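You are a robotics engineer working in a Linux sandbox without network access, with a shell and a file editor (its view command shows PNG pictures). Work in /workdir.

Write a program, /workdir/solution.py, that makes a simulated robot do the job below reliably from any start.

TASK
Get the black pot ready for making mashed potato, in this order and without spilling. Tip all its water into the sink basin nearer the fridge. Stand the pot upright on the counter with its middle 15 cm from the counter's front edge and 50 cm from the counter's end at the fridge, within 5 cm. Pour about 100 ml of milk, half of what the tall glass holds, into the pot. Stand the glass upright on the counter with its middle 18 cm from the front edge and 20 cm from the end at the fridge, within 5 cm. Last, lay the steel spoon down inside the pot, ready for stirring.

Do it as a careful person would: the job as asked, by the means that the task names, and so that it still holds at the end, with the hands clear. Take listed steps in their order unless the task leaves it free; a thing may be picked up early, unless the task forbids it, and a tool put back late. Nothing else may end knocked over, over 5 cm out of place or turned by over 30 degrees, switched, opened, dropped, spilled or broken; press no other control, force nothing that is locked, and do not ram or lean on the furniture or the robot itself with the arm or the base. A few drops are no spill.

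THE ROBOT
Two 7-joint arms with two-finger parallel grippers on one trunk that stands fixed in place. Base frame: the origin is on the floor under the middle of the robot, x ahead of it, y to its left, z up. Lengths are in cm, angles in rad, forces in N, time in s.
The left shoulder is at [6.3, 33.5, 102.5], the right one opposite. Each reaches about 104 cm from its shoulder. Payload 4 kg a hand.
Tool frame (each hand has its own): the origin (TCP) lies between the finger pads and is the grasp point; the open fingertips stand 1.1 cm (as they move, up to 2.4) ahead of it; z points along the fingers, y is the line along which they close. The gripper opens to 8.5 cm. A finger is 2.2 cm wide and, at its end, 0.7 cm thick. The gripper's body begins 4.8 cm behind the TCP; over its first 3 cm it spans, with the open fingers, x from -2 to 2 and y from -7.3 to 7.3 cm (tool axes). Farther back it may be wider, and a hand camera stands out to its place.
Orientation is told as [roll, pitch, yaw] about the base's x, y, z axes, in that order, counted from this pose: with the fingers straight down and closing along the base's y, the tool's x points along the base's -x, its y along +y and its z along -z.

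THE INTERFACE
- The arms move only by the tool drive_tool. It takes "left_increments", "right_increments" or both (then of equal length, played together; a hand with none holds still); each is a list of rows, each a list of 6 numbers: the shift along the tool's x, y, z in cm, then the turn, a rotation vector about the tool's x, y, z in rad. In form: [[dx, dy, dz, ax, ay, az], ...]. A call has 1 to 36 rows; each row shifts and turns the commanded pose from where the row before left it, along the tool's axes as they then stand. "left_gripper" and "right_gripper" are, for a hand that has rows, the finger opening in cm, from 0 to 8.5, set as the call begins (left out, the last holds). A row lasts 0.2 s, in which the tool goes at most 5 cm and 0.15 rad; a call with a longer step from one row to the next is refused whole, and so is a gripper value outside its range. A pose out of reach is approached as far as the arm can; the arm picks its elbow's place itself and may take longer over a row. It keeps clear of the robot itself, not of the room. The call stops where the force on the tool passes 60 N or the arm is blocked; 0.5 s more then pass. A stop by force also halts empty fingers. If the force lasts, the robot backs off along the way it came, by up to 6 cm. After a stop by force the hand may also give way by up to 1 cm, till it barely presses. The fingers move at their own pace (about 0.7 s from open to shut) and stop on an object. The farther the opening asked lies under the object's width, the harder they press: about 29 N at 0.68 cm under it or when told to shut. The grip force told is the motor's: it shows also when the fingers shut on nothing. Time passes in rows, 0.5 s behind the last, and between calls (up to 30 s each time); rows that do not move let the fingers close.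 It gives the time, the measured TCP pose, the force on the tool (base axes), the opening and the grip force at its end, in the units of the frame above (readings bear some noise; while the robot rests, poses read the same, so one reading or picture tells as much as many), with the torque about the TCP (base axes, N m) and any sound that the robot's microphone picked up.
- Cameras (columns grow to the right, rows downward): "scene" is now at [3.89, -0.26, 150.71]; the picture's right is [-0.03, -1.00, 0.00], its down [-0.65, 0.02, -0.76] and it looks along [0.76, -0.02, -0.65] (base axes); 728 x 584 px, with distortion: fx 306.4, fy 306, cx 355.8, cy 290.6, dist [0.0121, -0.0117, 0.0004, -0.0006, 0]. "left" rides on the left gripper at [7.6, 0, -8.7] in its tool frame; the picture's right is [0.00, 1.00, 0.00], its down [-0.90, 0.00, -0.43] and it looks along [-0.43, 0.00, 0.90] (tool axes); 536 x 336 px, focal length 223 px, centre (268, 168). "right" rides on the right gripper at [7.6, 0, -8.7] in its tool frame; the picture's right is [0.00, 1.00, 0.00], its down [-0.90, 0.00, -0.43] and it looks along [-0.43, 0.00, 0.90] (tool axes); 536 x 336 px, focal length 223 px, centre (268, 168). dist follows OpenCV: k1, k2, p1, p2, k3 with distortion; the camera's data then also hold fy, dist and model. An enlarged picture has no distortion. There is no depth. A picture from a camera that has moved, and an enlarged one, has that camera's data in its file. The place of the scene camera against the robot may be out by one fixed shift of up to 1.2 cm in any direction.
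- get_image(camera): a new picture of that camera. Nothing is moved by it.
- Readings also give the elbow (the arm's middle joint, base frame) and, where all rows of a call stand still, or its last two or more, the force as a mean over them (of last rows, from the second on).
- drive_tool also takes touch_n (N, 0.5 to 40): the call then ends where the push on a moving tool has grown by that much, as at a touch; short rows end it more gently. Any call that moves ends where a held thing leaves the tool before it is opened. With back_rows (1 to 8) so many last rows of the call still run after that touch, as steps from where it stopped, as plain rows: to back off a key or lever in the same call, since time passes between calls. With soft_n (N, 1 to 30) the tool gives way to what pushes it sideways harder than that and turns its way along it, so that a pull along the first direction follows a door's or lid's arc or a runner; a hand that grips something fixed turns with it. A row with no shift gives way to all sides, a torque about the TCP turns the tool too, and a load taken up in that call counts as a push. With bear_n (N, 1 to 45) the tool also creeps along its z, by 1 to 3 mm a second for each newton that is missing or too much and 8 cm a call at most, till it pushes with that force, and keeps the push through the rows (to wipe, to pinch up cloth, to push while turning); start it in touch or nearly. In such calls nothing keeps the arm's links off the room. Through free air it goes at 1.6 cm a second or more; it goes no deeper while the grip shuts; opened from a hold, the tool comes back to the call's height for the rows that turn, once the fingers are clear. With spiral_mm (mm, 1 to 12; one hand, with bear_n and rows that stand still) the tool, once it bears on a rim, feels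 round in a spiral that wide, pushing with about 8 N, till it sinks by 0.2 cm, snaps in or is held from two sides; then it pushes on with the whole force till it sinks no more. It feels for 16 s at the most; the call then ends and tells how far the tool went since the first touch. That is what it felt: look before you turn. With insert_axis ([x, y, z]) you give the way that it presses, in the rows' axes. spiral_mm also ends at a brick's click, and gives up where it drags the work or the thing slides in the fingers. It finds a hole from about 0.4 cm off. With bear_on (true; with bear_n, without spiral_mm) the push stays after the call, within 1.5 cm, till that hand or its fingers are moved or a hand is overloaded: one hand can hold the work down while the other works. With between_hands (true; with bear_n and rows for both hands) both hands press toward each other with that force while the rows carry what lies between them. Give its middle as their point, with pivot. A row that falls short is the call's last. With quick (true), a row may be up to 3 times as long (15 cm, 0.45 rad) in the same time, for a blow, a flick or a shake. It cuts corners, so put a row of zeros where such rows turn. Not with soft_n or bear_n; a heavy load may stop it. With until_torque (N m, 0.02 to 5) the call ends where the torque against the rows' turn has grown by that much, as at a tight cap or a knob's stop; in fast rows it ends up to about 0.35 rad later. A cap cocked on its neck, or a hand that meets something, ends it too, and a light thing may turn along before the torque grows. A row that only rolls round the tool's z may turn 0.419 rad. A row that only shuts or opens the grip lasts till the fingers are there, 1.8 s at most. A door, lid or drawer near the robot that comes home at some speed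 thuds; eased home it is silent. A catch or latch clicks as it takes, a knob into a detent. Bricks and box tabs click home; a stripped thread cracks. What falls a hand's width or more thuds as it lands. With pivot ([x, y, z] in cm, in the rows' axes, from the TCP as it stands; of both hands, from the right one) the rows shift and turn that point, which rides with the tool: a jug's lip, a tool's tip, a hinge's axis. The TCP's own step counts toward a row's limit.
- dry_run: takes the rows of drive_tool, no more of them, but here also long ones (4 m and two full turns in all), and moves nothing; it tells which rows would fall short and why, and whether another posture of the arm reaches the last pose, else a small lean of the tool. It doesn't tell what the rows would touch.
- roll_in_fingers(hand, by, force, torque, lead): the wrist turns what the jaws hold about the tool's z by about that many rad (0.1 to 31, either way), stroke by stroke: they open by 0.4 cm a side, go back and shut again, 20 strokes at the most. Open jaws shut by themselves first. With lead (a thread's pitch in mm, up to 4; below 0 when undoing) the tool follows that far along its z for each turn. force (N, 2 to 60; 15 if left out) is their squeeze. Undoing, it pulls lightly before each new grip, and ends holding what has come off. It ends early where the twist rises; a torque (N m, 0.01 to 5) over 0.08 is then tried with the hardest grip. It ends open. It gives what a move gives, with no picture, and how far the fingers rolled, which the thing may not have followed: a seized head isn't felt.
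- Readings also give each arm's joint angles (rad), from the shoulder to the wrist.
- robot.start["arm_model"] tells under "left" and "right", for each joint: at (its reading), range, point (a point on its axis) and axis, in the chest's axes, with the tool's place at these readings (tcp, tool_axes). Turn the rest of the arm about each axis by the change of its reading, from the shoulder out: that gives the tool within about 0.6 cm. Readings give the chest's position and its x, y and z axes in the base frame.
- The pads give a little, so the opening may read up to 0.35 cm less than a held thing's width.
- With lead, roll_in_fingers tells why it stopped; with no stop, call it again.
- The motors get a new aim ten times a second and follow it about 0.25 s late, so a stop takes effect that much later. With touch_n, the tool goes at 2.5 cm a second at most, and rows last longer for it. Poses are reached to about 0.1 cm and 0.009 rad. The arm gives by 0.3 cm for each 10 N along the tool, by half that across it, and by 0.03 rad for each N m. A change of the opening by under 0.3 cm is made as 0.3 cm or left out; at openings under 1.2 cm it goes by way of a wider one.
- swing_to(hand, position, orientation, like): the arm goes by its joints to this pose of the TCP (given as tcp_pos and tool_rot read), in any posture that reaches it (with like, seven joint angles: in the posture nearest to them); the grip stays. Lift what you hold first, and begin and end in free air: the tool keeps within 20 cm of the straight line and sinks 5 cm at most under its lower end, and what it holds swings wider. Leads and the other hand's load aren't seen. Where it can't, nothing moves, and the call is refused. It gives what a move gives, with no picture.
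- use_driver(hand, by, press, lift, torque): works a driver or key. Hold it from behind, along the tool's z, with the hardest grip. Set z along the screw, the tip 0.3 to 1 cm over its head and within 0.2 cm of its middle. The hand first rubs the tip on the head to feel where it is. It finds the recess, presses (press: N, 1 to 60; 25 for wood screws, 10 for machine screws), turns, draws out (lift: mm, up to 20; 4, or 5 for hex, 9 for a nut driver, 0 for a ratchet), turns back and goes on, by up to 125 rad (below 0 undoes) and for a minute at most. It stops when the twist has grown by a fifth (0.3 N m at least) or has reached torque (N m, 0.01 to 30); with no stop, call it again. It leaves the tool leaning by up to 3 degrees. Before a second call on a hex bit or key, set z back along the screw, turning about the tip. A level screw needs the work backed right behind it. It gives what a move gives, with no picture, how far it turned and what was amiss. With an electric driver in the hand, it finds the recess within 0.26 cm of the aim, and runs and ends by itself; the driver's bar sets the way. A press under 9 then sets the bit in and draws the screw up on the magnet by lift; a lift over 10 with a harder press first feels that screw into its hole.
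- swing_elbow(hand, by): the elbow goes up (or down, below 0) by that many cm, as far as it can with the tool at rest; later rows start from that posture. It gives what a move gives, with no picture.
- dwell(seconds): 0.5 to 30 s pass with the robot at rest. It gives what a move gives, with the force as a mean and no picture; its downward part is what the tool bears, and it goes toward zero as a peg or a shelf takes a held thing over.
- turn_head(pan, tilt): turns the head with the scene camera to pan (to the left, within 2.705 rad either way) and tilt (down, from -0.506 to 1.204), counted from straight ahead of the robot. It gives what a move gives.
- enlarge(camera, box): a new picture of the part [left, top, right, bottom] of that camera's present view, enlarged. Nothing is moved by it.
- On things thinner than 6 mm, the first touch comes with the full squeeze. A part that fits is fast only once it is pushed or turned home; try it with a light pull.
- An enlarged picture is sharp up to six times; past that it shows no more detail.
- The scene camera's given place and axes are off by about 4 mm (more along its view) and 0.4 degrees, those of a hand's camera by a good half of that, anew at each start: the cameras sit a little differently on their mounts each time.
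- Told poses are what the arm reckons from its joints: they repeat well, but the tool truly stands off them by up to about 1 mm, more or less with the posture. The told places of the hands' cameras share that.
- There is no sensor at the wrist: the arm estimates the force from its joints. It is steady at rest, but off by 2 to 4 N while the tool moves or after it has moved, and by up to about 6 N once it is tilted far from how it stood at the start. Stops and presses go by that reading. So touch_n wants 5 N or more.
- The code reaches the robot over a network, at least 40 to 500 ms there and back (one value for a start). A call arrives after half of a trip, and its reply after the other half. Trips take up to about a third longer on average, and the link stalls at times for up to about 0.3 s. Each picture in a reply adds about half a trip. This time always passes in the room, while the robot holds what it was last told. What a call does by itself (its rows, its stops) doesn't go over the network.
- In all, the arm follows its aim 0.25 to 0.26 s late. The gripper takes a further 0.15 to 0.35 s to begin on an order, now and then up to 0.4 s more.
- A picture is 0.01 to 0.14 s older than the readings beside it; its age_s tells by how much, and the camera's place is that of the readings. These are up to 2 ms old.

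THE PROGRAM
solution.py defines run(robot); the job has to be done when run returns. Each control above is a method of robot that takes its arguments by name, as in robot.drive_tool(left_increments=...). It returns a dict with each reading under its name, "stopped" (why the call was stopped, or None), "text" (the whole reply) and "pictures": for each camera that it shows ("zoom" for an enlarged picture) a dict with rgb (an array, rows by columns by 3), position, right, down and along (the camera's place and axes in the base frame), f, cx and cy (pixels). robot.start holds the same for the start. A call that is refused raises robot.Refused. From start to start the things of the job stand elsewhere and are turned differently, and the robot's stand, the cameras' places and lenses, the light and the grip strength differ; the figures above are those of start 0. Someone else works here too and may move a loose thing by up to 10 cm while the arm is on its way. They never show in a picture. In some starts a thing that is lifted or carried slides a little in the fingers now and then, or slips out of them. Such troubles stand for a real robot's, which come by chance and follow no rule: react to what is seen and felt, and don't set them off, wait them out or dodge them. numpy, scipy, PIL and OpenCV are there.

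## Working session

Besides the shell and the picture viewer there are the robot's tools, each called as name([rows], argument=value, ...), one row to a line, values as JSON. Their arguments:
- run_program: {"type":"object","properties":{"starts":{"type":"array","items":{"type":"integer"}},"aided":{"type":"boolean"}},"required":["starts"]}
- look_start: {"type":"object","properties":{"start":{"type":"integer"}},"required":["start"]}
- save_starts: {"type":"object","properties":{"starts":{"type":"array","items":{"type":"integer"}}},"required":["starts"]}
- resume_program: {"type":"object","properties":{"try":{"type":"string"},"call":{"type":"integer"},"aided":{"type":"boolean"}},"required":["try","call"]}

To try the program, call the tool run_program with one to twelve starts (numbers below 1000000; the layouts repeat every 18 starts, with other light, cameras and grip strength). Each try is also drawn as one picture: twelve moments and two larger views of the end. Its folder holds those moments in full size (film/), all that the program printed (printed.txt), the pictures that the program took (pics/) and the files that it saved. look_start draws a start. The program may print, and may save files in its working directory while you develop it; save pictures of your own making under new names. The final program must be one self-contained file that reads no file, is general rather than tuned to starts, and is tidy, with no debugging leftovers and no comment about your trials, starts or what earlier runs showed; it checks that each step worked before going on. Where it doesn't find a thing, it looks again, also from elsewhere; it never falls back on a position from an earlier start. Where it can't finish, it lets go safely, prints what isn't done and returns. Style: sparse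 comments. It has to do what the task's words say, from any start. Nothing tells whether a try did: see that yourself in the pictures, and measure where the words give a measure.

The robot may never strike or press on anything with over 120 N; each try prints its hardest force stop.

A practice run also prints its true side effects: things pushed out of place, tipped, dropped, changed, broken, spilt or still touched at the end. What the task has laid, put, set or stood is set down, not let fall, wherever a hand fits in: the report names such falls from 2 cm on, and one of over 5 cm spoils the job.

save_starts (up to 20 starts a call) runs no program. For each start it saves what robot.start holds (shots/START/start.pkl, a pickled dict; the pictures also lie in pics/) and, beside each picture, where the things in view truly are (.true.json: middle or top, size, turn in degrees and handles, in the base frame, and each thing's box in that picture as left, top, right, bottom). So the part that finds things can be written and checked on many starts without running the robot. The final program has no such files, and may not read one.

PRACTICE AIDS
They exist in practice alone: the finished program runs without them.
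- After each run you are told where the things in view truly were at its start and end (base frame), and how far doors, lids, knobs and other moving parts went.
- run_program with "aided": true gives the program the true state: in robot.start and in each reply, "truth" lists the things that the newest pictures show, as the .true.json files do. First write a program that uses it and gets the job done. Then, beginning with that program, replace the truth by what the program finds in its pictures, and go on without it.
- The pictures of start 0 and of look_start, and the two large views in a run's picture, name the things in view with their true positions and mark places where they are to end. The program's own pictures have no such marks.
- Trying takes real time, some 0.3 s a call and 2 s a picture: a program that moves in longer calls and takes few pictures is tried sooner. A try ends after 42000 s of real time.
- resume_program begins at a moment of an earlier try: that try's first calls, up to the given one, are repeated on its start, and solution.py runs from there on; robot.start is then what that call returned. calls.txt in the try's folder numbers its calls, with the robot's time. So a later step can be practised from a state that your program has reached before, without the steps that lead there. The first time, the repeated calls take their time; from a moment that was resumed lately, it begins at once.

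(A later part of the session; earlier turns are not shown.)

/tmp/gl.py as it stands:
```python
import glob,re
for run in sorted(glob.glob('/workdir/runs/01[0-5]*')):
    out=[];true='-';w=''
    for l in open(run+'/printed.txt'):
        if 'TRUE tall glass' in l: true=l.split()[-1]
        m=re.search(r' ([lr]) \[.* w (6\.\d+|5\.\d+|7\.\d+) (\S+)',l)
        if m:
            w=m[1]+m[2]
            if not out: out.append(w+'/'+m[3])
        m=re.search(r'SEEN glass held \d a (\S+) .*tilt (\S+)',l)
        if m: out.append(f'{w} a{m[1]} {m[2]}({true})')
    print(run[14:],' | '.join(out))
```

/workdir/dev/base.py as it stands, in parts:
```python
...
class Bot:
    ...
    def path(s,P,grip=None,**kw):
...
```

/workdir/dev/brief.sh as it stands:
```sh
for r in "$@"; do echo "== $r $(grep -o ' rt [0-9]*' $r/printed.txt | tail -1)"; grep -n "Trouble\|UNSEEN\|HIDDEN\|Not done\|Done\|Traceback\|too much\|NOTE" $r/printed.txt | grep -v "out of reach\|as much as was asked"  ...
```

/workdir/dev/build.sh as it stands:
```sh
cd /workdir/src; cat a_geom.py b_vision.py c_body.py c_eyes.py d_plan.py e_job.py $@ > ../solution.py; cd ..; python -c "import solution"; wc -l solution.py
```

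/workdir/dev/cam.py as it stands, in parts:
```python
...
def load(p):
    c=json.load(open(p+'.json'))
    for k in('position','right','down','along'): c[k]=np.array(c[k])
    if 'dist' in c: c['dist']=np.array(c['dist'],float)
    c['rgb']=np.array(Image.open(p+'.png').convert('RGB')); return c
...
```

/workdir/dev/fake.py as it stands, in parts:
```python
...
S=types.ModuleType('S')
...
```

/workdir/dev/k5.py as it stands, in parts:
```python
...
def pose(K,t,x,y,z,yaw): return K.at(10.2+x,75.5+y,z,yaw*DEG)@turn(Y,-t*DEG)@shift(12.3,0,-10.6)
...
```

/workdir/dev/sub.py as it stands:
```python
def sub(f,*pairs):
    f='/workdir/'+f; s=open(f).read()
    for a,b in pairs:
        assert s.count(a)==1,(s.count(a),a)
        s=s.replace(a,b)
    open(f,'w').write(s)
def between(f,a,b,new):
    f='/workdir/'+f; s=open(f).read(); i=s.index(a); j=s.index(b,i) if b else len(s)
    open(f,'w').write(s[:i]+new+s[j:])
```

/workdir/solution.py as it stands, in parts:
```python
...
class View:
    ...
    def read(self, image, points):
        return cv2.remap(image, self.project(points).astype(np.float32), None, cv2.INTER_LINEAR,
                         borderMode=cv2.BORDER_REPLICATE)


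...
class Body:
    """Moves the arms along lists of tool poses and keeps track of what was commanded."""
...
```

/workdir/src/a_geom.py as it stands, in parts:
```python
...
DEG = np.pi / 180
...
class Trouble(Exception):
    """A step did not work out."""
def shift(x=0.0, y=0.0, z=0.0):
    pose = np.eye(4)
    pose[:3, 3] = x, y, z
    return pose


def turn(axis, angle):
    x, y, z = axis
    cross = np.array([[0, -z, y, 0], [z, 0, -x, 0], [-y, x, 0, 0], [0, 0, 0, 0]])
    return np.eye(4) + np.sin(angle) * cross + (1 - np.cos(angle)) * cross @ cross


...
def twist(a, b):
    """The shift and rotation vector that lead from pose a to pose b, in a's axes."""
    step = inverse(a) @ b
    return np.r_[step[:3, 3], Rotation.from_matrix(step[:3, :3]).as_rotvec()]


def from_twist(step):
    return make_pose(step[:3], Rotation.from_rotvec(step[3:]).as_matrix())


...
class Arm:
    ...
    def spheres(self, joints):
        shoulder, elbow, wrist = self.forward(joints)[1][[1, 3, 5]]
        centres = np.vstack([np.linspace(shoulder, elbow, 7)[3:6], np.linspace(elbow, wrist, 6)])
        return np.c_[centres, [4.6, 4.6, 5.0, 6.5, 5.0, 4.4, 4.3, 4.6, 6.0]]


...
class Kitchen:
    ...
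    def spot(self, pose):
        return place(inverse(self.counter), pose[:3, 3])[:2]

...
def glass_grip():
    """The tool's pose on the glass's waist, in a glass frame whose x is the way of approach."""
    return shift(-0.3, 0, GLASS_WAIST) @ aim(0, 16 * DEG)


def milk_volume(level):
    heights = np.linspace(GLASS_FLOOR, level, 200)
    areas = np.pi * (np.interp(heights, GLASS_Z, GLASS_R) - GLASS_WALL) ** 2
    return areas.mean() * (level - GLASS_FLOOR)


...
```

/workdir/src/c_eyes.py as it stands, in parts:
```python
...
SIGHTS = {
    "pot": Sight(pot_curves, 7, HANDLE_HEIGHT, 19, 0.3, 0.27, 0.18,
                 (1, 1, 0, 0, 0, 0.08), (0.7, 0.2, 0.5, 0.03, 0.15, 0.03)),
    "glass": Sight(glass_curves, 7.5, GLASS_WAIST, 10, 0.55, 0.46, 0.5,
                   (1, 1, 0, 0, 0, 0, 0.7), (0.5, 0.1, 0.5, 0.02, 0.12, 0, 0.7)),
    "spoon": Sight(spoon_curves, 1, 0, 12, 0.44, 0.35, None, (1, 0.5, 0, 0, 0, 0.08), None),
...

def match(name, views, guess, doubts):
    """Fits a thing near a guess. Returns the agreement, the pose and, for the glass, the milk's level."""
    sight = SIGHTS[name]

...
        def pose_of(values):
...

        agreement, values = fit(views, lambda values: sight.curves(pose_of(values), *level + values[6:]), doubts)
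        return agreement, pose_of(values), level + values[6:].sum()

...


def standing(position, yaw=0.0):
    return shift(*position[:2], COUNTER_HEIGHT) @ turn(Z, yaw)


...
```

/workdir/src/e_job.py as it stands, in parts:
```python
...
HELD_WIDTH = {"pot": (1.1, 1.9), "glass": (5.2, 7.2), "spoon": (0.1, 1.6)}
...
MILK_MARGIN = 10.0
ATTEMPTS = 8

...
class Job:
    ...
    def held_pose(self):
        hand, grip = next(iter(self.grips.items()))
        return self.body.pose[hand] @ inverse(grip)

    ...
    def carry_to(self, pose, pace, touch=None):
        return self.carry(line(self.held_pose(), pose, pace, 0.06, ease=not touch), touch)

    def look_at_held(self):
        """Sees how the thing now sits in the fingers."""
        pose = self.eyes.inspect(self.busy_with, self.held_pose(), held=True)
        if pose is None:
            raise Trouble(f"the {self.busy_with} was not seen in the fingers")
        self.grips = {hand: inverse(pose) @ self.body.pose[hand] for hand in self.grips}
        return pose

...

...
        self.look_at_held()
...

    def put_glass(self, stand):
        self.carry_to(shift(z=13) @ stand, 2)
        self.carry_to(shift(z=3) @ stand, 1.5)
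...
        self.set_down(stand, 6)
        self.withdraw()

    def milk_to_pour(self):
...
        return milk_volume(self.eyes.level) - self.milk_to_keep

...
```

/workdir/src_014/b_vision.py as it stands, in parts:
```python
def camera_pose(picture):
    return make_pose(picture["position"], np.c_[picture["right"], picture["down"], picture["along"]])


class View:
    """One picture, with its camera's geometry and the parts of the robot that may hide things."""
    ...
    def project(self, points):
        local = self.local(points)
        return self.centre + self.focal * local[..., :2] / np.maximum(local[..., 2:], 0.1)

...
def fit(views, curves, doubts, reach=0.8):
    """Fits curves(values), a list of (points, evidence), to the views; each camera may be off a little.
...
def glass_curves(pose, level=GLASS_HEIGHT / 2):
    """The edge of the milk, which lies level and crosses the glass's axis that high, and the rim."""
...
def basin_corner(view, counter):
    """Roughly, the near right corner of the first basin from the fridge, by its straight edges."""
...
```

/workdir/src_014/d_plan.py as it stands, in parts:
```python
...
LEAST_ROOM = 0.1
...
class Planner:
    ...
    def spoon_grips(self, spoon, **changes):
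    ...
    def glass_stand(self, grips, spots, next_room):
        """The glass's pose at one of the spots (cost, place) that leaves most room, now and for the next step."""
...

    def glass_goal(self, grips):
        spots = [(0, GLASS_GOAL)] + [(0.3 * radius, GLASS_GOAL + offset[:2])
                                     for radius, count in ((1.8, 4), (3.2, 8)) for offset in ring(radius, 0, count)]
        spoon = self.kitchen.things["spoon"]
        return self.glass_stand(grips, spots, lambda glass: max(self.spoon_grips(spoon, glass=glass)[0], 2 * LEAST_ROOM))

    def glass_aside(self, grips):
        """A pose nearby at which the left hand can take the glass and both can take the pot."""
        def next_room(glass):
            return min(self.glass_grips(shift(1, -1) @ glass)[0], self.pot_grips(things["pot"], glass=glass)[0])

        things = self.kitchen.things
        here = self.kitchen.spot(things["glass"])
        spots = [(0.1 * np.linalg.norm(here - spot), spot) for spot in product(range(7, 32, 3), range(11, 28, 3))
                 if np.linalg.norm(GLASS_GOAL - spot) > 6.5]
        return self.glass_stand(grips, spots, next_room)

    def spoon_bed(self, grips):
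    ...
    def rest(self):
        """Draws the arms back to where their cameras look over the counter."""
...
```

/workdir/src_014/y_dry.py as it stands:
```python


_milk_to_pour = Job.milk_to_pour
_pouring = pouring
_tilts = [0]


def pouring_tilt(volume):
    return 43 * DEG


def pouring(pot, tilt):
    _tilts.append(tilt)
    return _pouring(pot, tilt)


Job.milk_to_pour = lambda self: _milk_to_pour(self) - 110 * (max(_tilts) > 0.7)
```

```bash
cd /workdir; python - <<'E'
import sys; sys.path.insert(0,'dev')
from sub import *
between('src/c_eyes.py','def match(','def standing(','''def match(name, views, guess, doubts):
    """Fits a thing near a guess. Returns the agreement, the pose and, for the glass, the milk's level."""
    sight = SIGHTS[name]

    def fitted(level, pitch):
        def pose_of(values):
            return guess @ shift(z=sight.grip) @ turn(Y, pitch) @ from_twist(values[:6]) @ shift(z=-sight.grip)

        agreement, values = fit(views, lambda values: sight.curves(pose_of(values), *level + values[6:]), doubts)
        return agreement, pose_of(values), level + values[6:].sum()

    if name != "glass":
        return fitted(0, 0)
    pitches = (0, -0.3, 0.3) if doubts is sight.held else (0,)
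    return max((fitted(level, pitch) for level in (3.5, 5.5, 7.5, 9.5) for pitch in pitches), key=itemgetter(0))


''')
sub('src/c_eyes.py',('10, 0.55, 0.46, 0.46,','10, 0.55, 0.46, 0.5,'))
sub('src/e_job.py',
 ('MILK_MARGIN = 10.0\n','GLASS_PLAY = 6 * DEG\nMILK_MARGIN = 10.0\n'),
 ('''    def put_glass(self, stand):
        self.carry_to(shift(z=13) @ stand, 2)
        self.carry_to(shift(z=3) @ stand, 1.5)
        self.look_at_held()
''','''    def look_at_glass(self):
        """Returns how far the glass has turned in the fingers. The hand has room to make up for only a little."""
        self.look_at_held()
        ((hand, grip),) = self.grips.items()
        pitch = twist(glass_grip(), grip)[4]
        self.grips = {hand: grip @ turn(Y, np.clip(pitch, -GLASS_PLAY, GLASS_PLAY) - pitch)}
        return abs(pitch)

    def put_glass(self, stand):
        self.carry_to(shift(z=13) @ stand, 2)
        self.carry_to(shift(z=3) @ stand, 1.5)
        self.look_at_glass()
'''),
 ('''    def milk_to_pour(self):
        self.look_at_held()
''','''    def milk_to_pour(self):
        if self.look_at_glass() > GLASS_PLAY:
            raise Trouble("the glass has turned in the fingers")
'''))
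E
cat > src/y_skew.py <<'E'


_take = Job.take
_skew = [11]


def _skewed_take(self, name, grips):
    if name == "glass" and _skew and self.kitchen.spot(self.kitchen.things["glass"])[0] < 20:
        a = _skew.pop() * DEG
        _take(self, name, {h: g @ turn(Y, -a) for h, g in grips.items()})
        self.carry_to(shift(z=3) @ self.held_pose(), 1.5)
        up = self.held_pose()
        self.grips = grips
        self.carry_to(up, 1.5)
    else:
        _take(self, name, grips)


Job.take = _skewed_take
E
bash dev/build.sh; bash dev/fk.sh 0 6 2>&1 | cut -c1-200; echo; bash dev/build.sh y_dry.py y_skew.py z_log.py
```

```text
1408 solution.py

layout 0|hap 3.3|paip 2.5 (2s)| sw l 0.42| sw r 0.40|ahag 2.4| sw l 2.45|gaip 2.8| sw l 2.45|has 2.8|hop 3.1|Done.|arm 3.3 slack 0.19 rim 1.0 2.3 [13.4 51.3] [18. 20.]|
layout 6|hap 3.3|paip 0.2|ahag 4.1| sw r 2.59|tsga 2.7 (1s)| sw r 2.42|ahag 1.8| sw l 2.57|gaip 2.3| sw l 2.46|has 2.8|hop 2.0|Done.|arm 3.1 slack 0.08 rim 1.0 1.4 [13.4 50. ] [18. 20.]|

1512 solution.py
```

run_program(starts=[114,143], aided=true)

```text
start 114: the program ran to its end; ended at 324 s after 201 calls; force stops 0; side effects: none; picture: runs/016_start114/film.png
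truly, at the start (base frame, cm): black pot middle [55.6, 4.5, 96.8], turned -163.0 degrees; far sink bowl middle [74.3, 41.8, 83.0], turned 180.0 degrees; sink counter middle [75.1, 54.9, 94.6], turned 180.0 degrees; tall glass middle [67.7, -37.1, 99.0], turned 73.0 degrees; counter beside the fridge top [62.0, -31.0, 91.5], turned 180.0 degrees; spoon middle [47.4, -39.2, 92.4], turned 71.0 degrees
truly, at the end (base frame, cm): black pot middle [55.2, -2.9, 96.8], turned -180.0 degrees; far sink bowl middle [74.3, 41.8, 83.0], turned 180.0 degrees; sink counter middle [75.1, 54.9, 94.6], turned 180.0 degrees; tall glass middle [60.6, -32.8, 99.0], turned 109.0 degrees; counter beside the fridge top [62.0, -31.0, 91.5], turned 180.0 degrees; spoon middle [54.9, -3.7, 92.8], turned 76.0 degrees; pink dishcloth middle [46.7, 54.7, 92.8], its own corners [[50.3, 59.4, 92.2], [49.8, 59.7, 92.6], [48.4, 61.2, 92.6], [50.3, 59.6, 93.7]], 28% lying open
truly, parts that move: dishwasher power button slides from 0 (shut) to 2 (open) mm: -0 at the start, -0 to -0 on the way, -0 at the end; dishwasher program dial turns from 0 (shut) to 240 (open) degrees: 0 at the start, 0 to 0 on the way, 0 at the end; dishwasher start button slides from 0 (shut) to 2 (open) mm: -0 at the start, -0 to -0 on the way, -0 at the end; tap spout turns from -60 (shut) to 60 (open) degrees: 14 at the start, 14 to 14 on the way, 14 at the end; tap lever turns from 0 (shut) to 70 (open) degrees: 0 at the start, 0 to 0 on the way, 0 at the end; soap pump slides from 0 (shut) to 13 (open) mm: -0 at the start, -0 to -0 on the way, -0 at the end
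, 222, 469, 382]
SEEN pot  3 a 0.67 [54.95 -2.77 96.8 ] yaw 0.6 tilt 0.0 moved 0.28 
199 enlarge left [321, 10, 429, 78]
200 enlarge right [228, 84, 359, 166]
201 enlarge scene [439, 244, 538, 324]
SEEN glass  3 a 0.85 [ 60.56 -32.71  99.  ] yaw -23.8 tilt 0.0 moved 0.01 level 8.07 203 ml
Done.
                                                                                                                                                                                                                                                                                                                                                                                                                                                                                                                                                                                                                                                                                                                                                                                                                                                                                                                                                                                                                                                                                                                                                                                                                                                                                                                                                                                                                                                                                                                                                                                                                                                                                                                                                                                                                                                                                                                                                                                                                                                                                                                                                                                        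                                                                                                end

start 143: the program ran to its end; ended at 296 s after 208 calls; force stops 0; side effects: none; picture: runs/016_start143/film.png
truly, at the start (base frame, cm): black pot middle [50.6, 4.5, 96.8], turned -163.0 degrees; far sink bowl middle [69.3, 41.8, 83.0], turned 180.0 degrees; sink counter middle [70.1, 54.9, 94.6], turned 180.0 degrees; tall glass middle [41.7, -30.6, 99.0], turned -56.0 degrees; counter beside the fridge top [57.0, -31.0, 91.5], turned 180.0 degrees; spoon middle [46.1, -49.2, 92.4], turned 158.0 degrees
truly, at the end (base frame, cm): black pot middle [50.6, -2.9, 96.8], turned -180.0 degrees; far sink bowl middle [69.3, 41.8, 83.0], turned 180.0 degrees; sink counter middle [70.1, 54.9, 94.6], turned 180.0 degrees; tall glass middle [55.7, -32.7, 99.0], turned -26.0 degrees; counter beside the fridge top [57.0, -31.0, 91.5], turned 180.0 degrees; spoon middle [50.4, -2.8, 92.8], turned 177.0 degrees; pink dishcloth middle [41.7, 54.7, 92.8], its own corners [[45.3, 59.4, 92.2], [44.8, 59.7, 92.6], [43.4, 61.2, 92.6], [45.3, 59.6, 93.7]], 28% lying open
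truly, parts that move: dishwasher power button slides from 0 (shut) to 2 (open) mm: -0 at the start, -0 to -0 on the way, -0 at the end; dishwasher program dial turns from 0 (shut) to 240 (open) degrees: 0 at the start, 0 to 0 on the way, 0 at the end; dishwasher start button slides from 0 (shut) to 2 (open) mm: -0 at the start, -0 to -0 on the way, -0 at the end; tap spout turns from -60 (shut) to 60 (open) degrees: 14 at the start, 14 to 14 on the way, 14 at the end; tap lever turns from 0 (shut) to 70 (open) degrees: 0 at the start, 0 to 0 on the way, 0 at the end; soap pump slides from 0 (shut) to 13 (open) mm: -0 at the start, -0 to -0 on the way, -0 at the end
, 224, 484, 408]
SEEN pot  3 a 0.67 [50.51 -2.75 96.8 ] yaw 0.2 tilt 0.0 moved 0.10 
206 enlarge left [332, 16, 443, 86]
207 enlarge right [220, 97, 355, 182]
208 enlarge scene [449, 250, 564, 343]
SEEN glass  3 a 0.84 [ 55.87 -32.68  99.  ] yaw -15.8 tilt 0.0 moved 0.03 level 8.05 203 ml
Done.
                                                                                                                                                                                                                                                                                                                                                                                                                                                                                                                                                                                                                                                                                                                                                                                                                                                                                                                                                                                                                                                                                                                                                                                                                                                                                                                                                                                                                                                                                    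                                                                                                                                                                                                                                                                                                                                                                                                                                                                                                                                                                                                                                                                                                                                                                                                    end
```

```bash
cd /workdir; bash dev/brief.sh runs/016_*; sed -i 's/01\[0-5\]/016/' /tmp/gl.py; python /tmp/gl.py; n=$(grep -n "glass has turned" runs/016_start143/printed.txt | cut -d: -f1 | head -1); sed -n "$((n-3)),$((n+45))p" runs/016_start143/printed.txt | grep -v "enlarge\|get_image" | cut -c1-130
```

```text
== runs/016_start114  rt 709
113:UNSEEN glass  1 a 0.51 [ 67.89 -36.99  99.  ] yaw 0.0 tilt 0.0 moved 0.25 level 7.85 193 ml
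118:UNSEEN glass  1 a 0.51 [ 68.14 -36.97  99.  ] yaw 0.0 tilt 0.0 moved 0.34 level 8.27 213 ml
119:HIDDEN glass
121:UNSEEN glass  1 a 0.26 [ 63.6  -34.72  99.  ] yaw 0.0 tilt 0.0 moved 0.36 level 3.70 59 ml
389:Done.
== runs/016_start143  rt 732
194:Trouble while trying to pour the milk into the pot: the glass has turned in the fingers
398:Done.
016_start114 r6.45/34.3 | r6.45 a0.77 0.9(0) | l6.4 a0.83 0.6(0) | l6.4 a0.85 0.1(1) | l6.4 a0.75 0.6(1)
016_start143 l6.4/23.4 | l6.4 a0.91 10.6(11) | l6.47 a0.87 0.4(0) | l6.47 a0.87 0.2(1) | l6.47 a0.79 1.3(1)
SEEN glass held 3 a 0.91 [ 50.64  -2.75 112.14] yaw -5.0 tilt 10.6 moved 2.03 level 8.12 206 ml
Trouble while trying to pour the milk into the pot: the glass has turned in the fingers
104 drive_tool t 133.0 rt 407 36 
      l [41.62, -30.58, 97.84] F [1.3, -0.5, -5.3] w 6.4 23.4 q [1.09, 0.72, -0.22, 1.79, -0.81, -0.74, 0.61]
   TRUE tall glass [41.7, -30.5, 101.3] -55.0 5
105 drive_tool t 133.8 rt 409 1 
      l [41.65, -30.65, 96.81] F [0.6, 0.3, -4.8] w 6.4 23.7 q [1.09, 0.74, -0.23, 1.79, -0.78, -0.76, 0.59]
   TRUE tall glass [41.7, -30.6, 100.3] -55.0 5
106 drive_tool t 134.7 rt 410 1 
      l [41.57, -30.66, 96.5] F [1.6, -1.0, -4.9] w 6.4 23.3 q [1.09, 0.75, -0.23, 1.79, -0.78, -0.77, 0.58]
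   TRUE tall glass [41.7, -30.6, 100.0] -55.0 5
107 drive_tool t 137.4 rt 426 22 STOP stopped in row 10 (left hand): the force on the tool changed by as much as was asked; the co
      l [41.63, -30.55, 95.61] F [0.4, -1.2, -5.8] w 6.29 21.0 q [1.09, 0.77, -0.23, 1.8, -0.76, -0.79, 0.56]
   NOTE stopped in row 10 (left hand): the force on the tool changed by as much as was asked; the commanded pose now lies on the r
   TRUE tall glass [42.0, -30.7, 99.2] -55.0 0
108 drive_tool t 139.3 rt 448 5 
      l [41.62, -30.58, 95.72] F [0.3, 0.3, -1.6] w 8.53 0.1 q [1.09, 0.76, -0.23, 1.79, -0.77, -0.78, 0.58]
   TRUE tall glass [42.1, -30.7, 99.0] -55.0 1
109 drive_tool t 143.1 rt 510 16 
      l [36.8, -25.95, 109.76] F [1.6, -0.2, -3.5] w 8.53 0.0 q [1.17, 0.4, -0.19, 1.86, -1.16, -0.62, 0.93]
   TRUE tall glass [42.0, -30.8, 99.0] -55.0 0
110 drive_tool t 147.4 rt 520 18 
      l [45.66, 13.47, 126.28] F [1.2, -0.8, -2.8] w 8.53 0.0 q [1.02, -0.18, -0.08, 2.15, -1.56, -1.05, 1.2]
111 swing_to t 155.2 rt 527 0 
      l [33.89, 31.73, 125.69] F [2.1, -1.0, -3.1] w 8.53 0.0 q [-0.03, -0.47, 0.53, 1.89, -0.7, 1.36, 1.3]
SEEN pot  3 a 0.68 [50.53 -2.74 96.8 ] yaw 0.2 tilt 0.0 moved 0.02 
SEEN spoon  3 a 0.76 [ 46.41 -49.2   92.4 ] yaw 158.6 tilt 0.0 moved 0.02 
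SEEN glass  3 a 0.86 [ 42.11 -30.77  99.  ] yaw -44.0 tilt 0.0 moved 0.43 level 8.06 203 ml
ROOM for a hand at the glass 4.5
121 swing_to t 165.0 rt 542 0 
      l [45.74, 13.36, 126.13] F [2.2, -1.3, -1.7] w 8.53 0.1 q [1.06, -0.18, -0.05, 2.16, -1.55, -1.07, 1.2]
122 drive_tool t 168.5 rt 545 11 
      l [36.96, -25.66, 109.65] F [0.4, 0.5, -3.5] w 8.53 0.0 q [1.18, 0.44, -0.2, 1.94, -0.92, -0.76, 0.67]
SEEN glass  3 a 0.86 [ 41.99 -30.77  99.  ] yaw -44.0 tilt 0.0 moved 0.12 level 8.09 205 ml
126 drive_tool t 171.9 rt 550 6 
```

```bash
cd /workdir; bash dev/build.sh; python -m pyflakes solution.py 2>&1 | head; python - <<'E'
import ast,re,collections
s=open('solution.py').read(); t=ast.parse(s)
words=collections.Counter(re.findall(r'[A-Za-z_]\w*',s))
names=set()
for n in ast.walk(t):
    if isinstance(n,(ast.FunctionDef,ast.ClassDef)): names.add(n.name)
    elif isinstance(n,ast.Name) and isinstance(n.ctx,ast.Store): names.add(n.id)
    elif isinstance(n,ast.Attribute) and isinstance(n.ctx,ast.Store): names.add(n.attr)
    elif isinstance(n,ast.alias): names.add(n.asname or n.name)
    elif isinstance(n,ast.arg): names.add(n.arg)
print('unused',[n for n in names if words[n]<2]); print('maxlen',max(map(len,s.split('\n'))))
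print([l for l in s.split('\n') if len(l)>120])
E
grep -n "#\|print(\|open(\|truth\|sleep" solution.py
```

```text
1408 solution.py
python3.13: No module named pyflakes
unused ['run']
maxlen 123
['    straight = sum(np.abs(ndimage.uniform_filter1d(steps, 15, axis)) / (ndimage.uniform_filter1d(abs(steps), 15, axis) + 5)', '    ranked = sorted((match(name, views, pose, SIGHTS[name].standing) for pose in poses), key=itemgetter(0), reverse=True)', '        return self.glass_stand(grips, spots, lambda glass: max(self.spoon_grips(spoon, glass=glass)[0], 2 * LEAST_ROOM))', '        # Milk stands above the lip before it runs, so the glass goes a little past the tilt that would just keep the rest.']
214:# Spheres along the pot's outline, and spheres that make up the things which may hide others.
225:        [[-10, -90, -90], [70, -3.5, 90]],   # fridge
226:        [[31, -5, 45], [70, 70, 130]],       # wall cabinet
227:        [[35.5, 0, 0], [70, 13.5, 22]],      # bottles along the back
229:        [[41, 109, 0], [70, 122, 31]],       # tap
260:# Upright cylinders that enclose each thing: x, y, radius, bottom, top.
342:# Cues: for each pixel, above zero where it looks so and below zero where it does not.
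666:# How each thing is looked at: its curves, the heights of its middle and its grip, its size, the agreements from which
667:# it counts as found, still there and gripped, and the doubts about its shift, turn and milk, standing and held.
1033:# The pot's way over the basin: tilt in degrees, and the pouring lip from the basin's near corner.
1078:            print(f"Trouble while trying to {words}: {trouble}")
1091:    # Looking
1129:    # Taking, carrying and setting down
1146:            # The lower fingertip of a slanted hand rises off the counter by itself as it closes.
1228:    # The pot
1272:    # The glass
1331:        # Milk stands above the lip before it runs, so the glass goes a little past the tilt that would just keep the rest.
1342:            print(f"About {-missing:.0f} ml too much milk has left the glass.")
1353:    # The spoon
1374:        # A slanted spoon turns flat in the fingers without a felt push, so the hand may sink until its tips touch.
1406:            print("Not done: " + "; ".join(words for words, _ in steps[index:]))
1408:    print("Done.")
```

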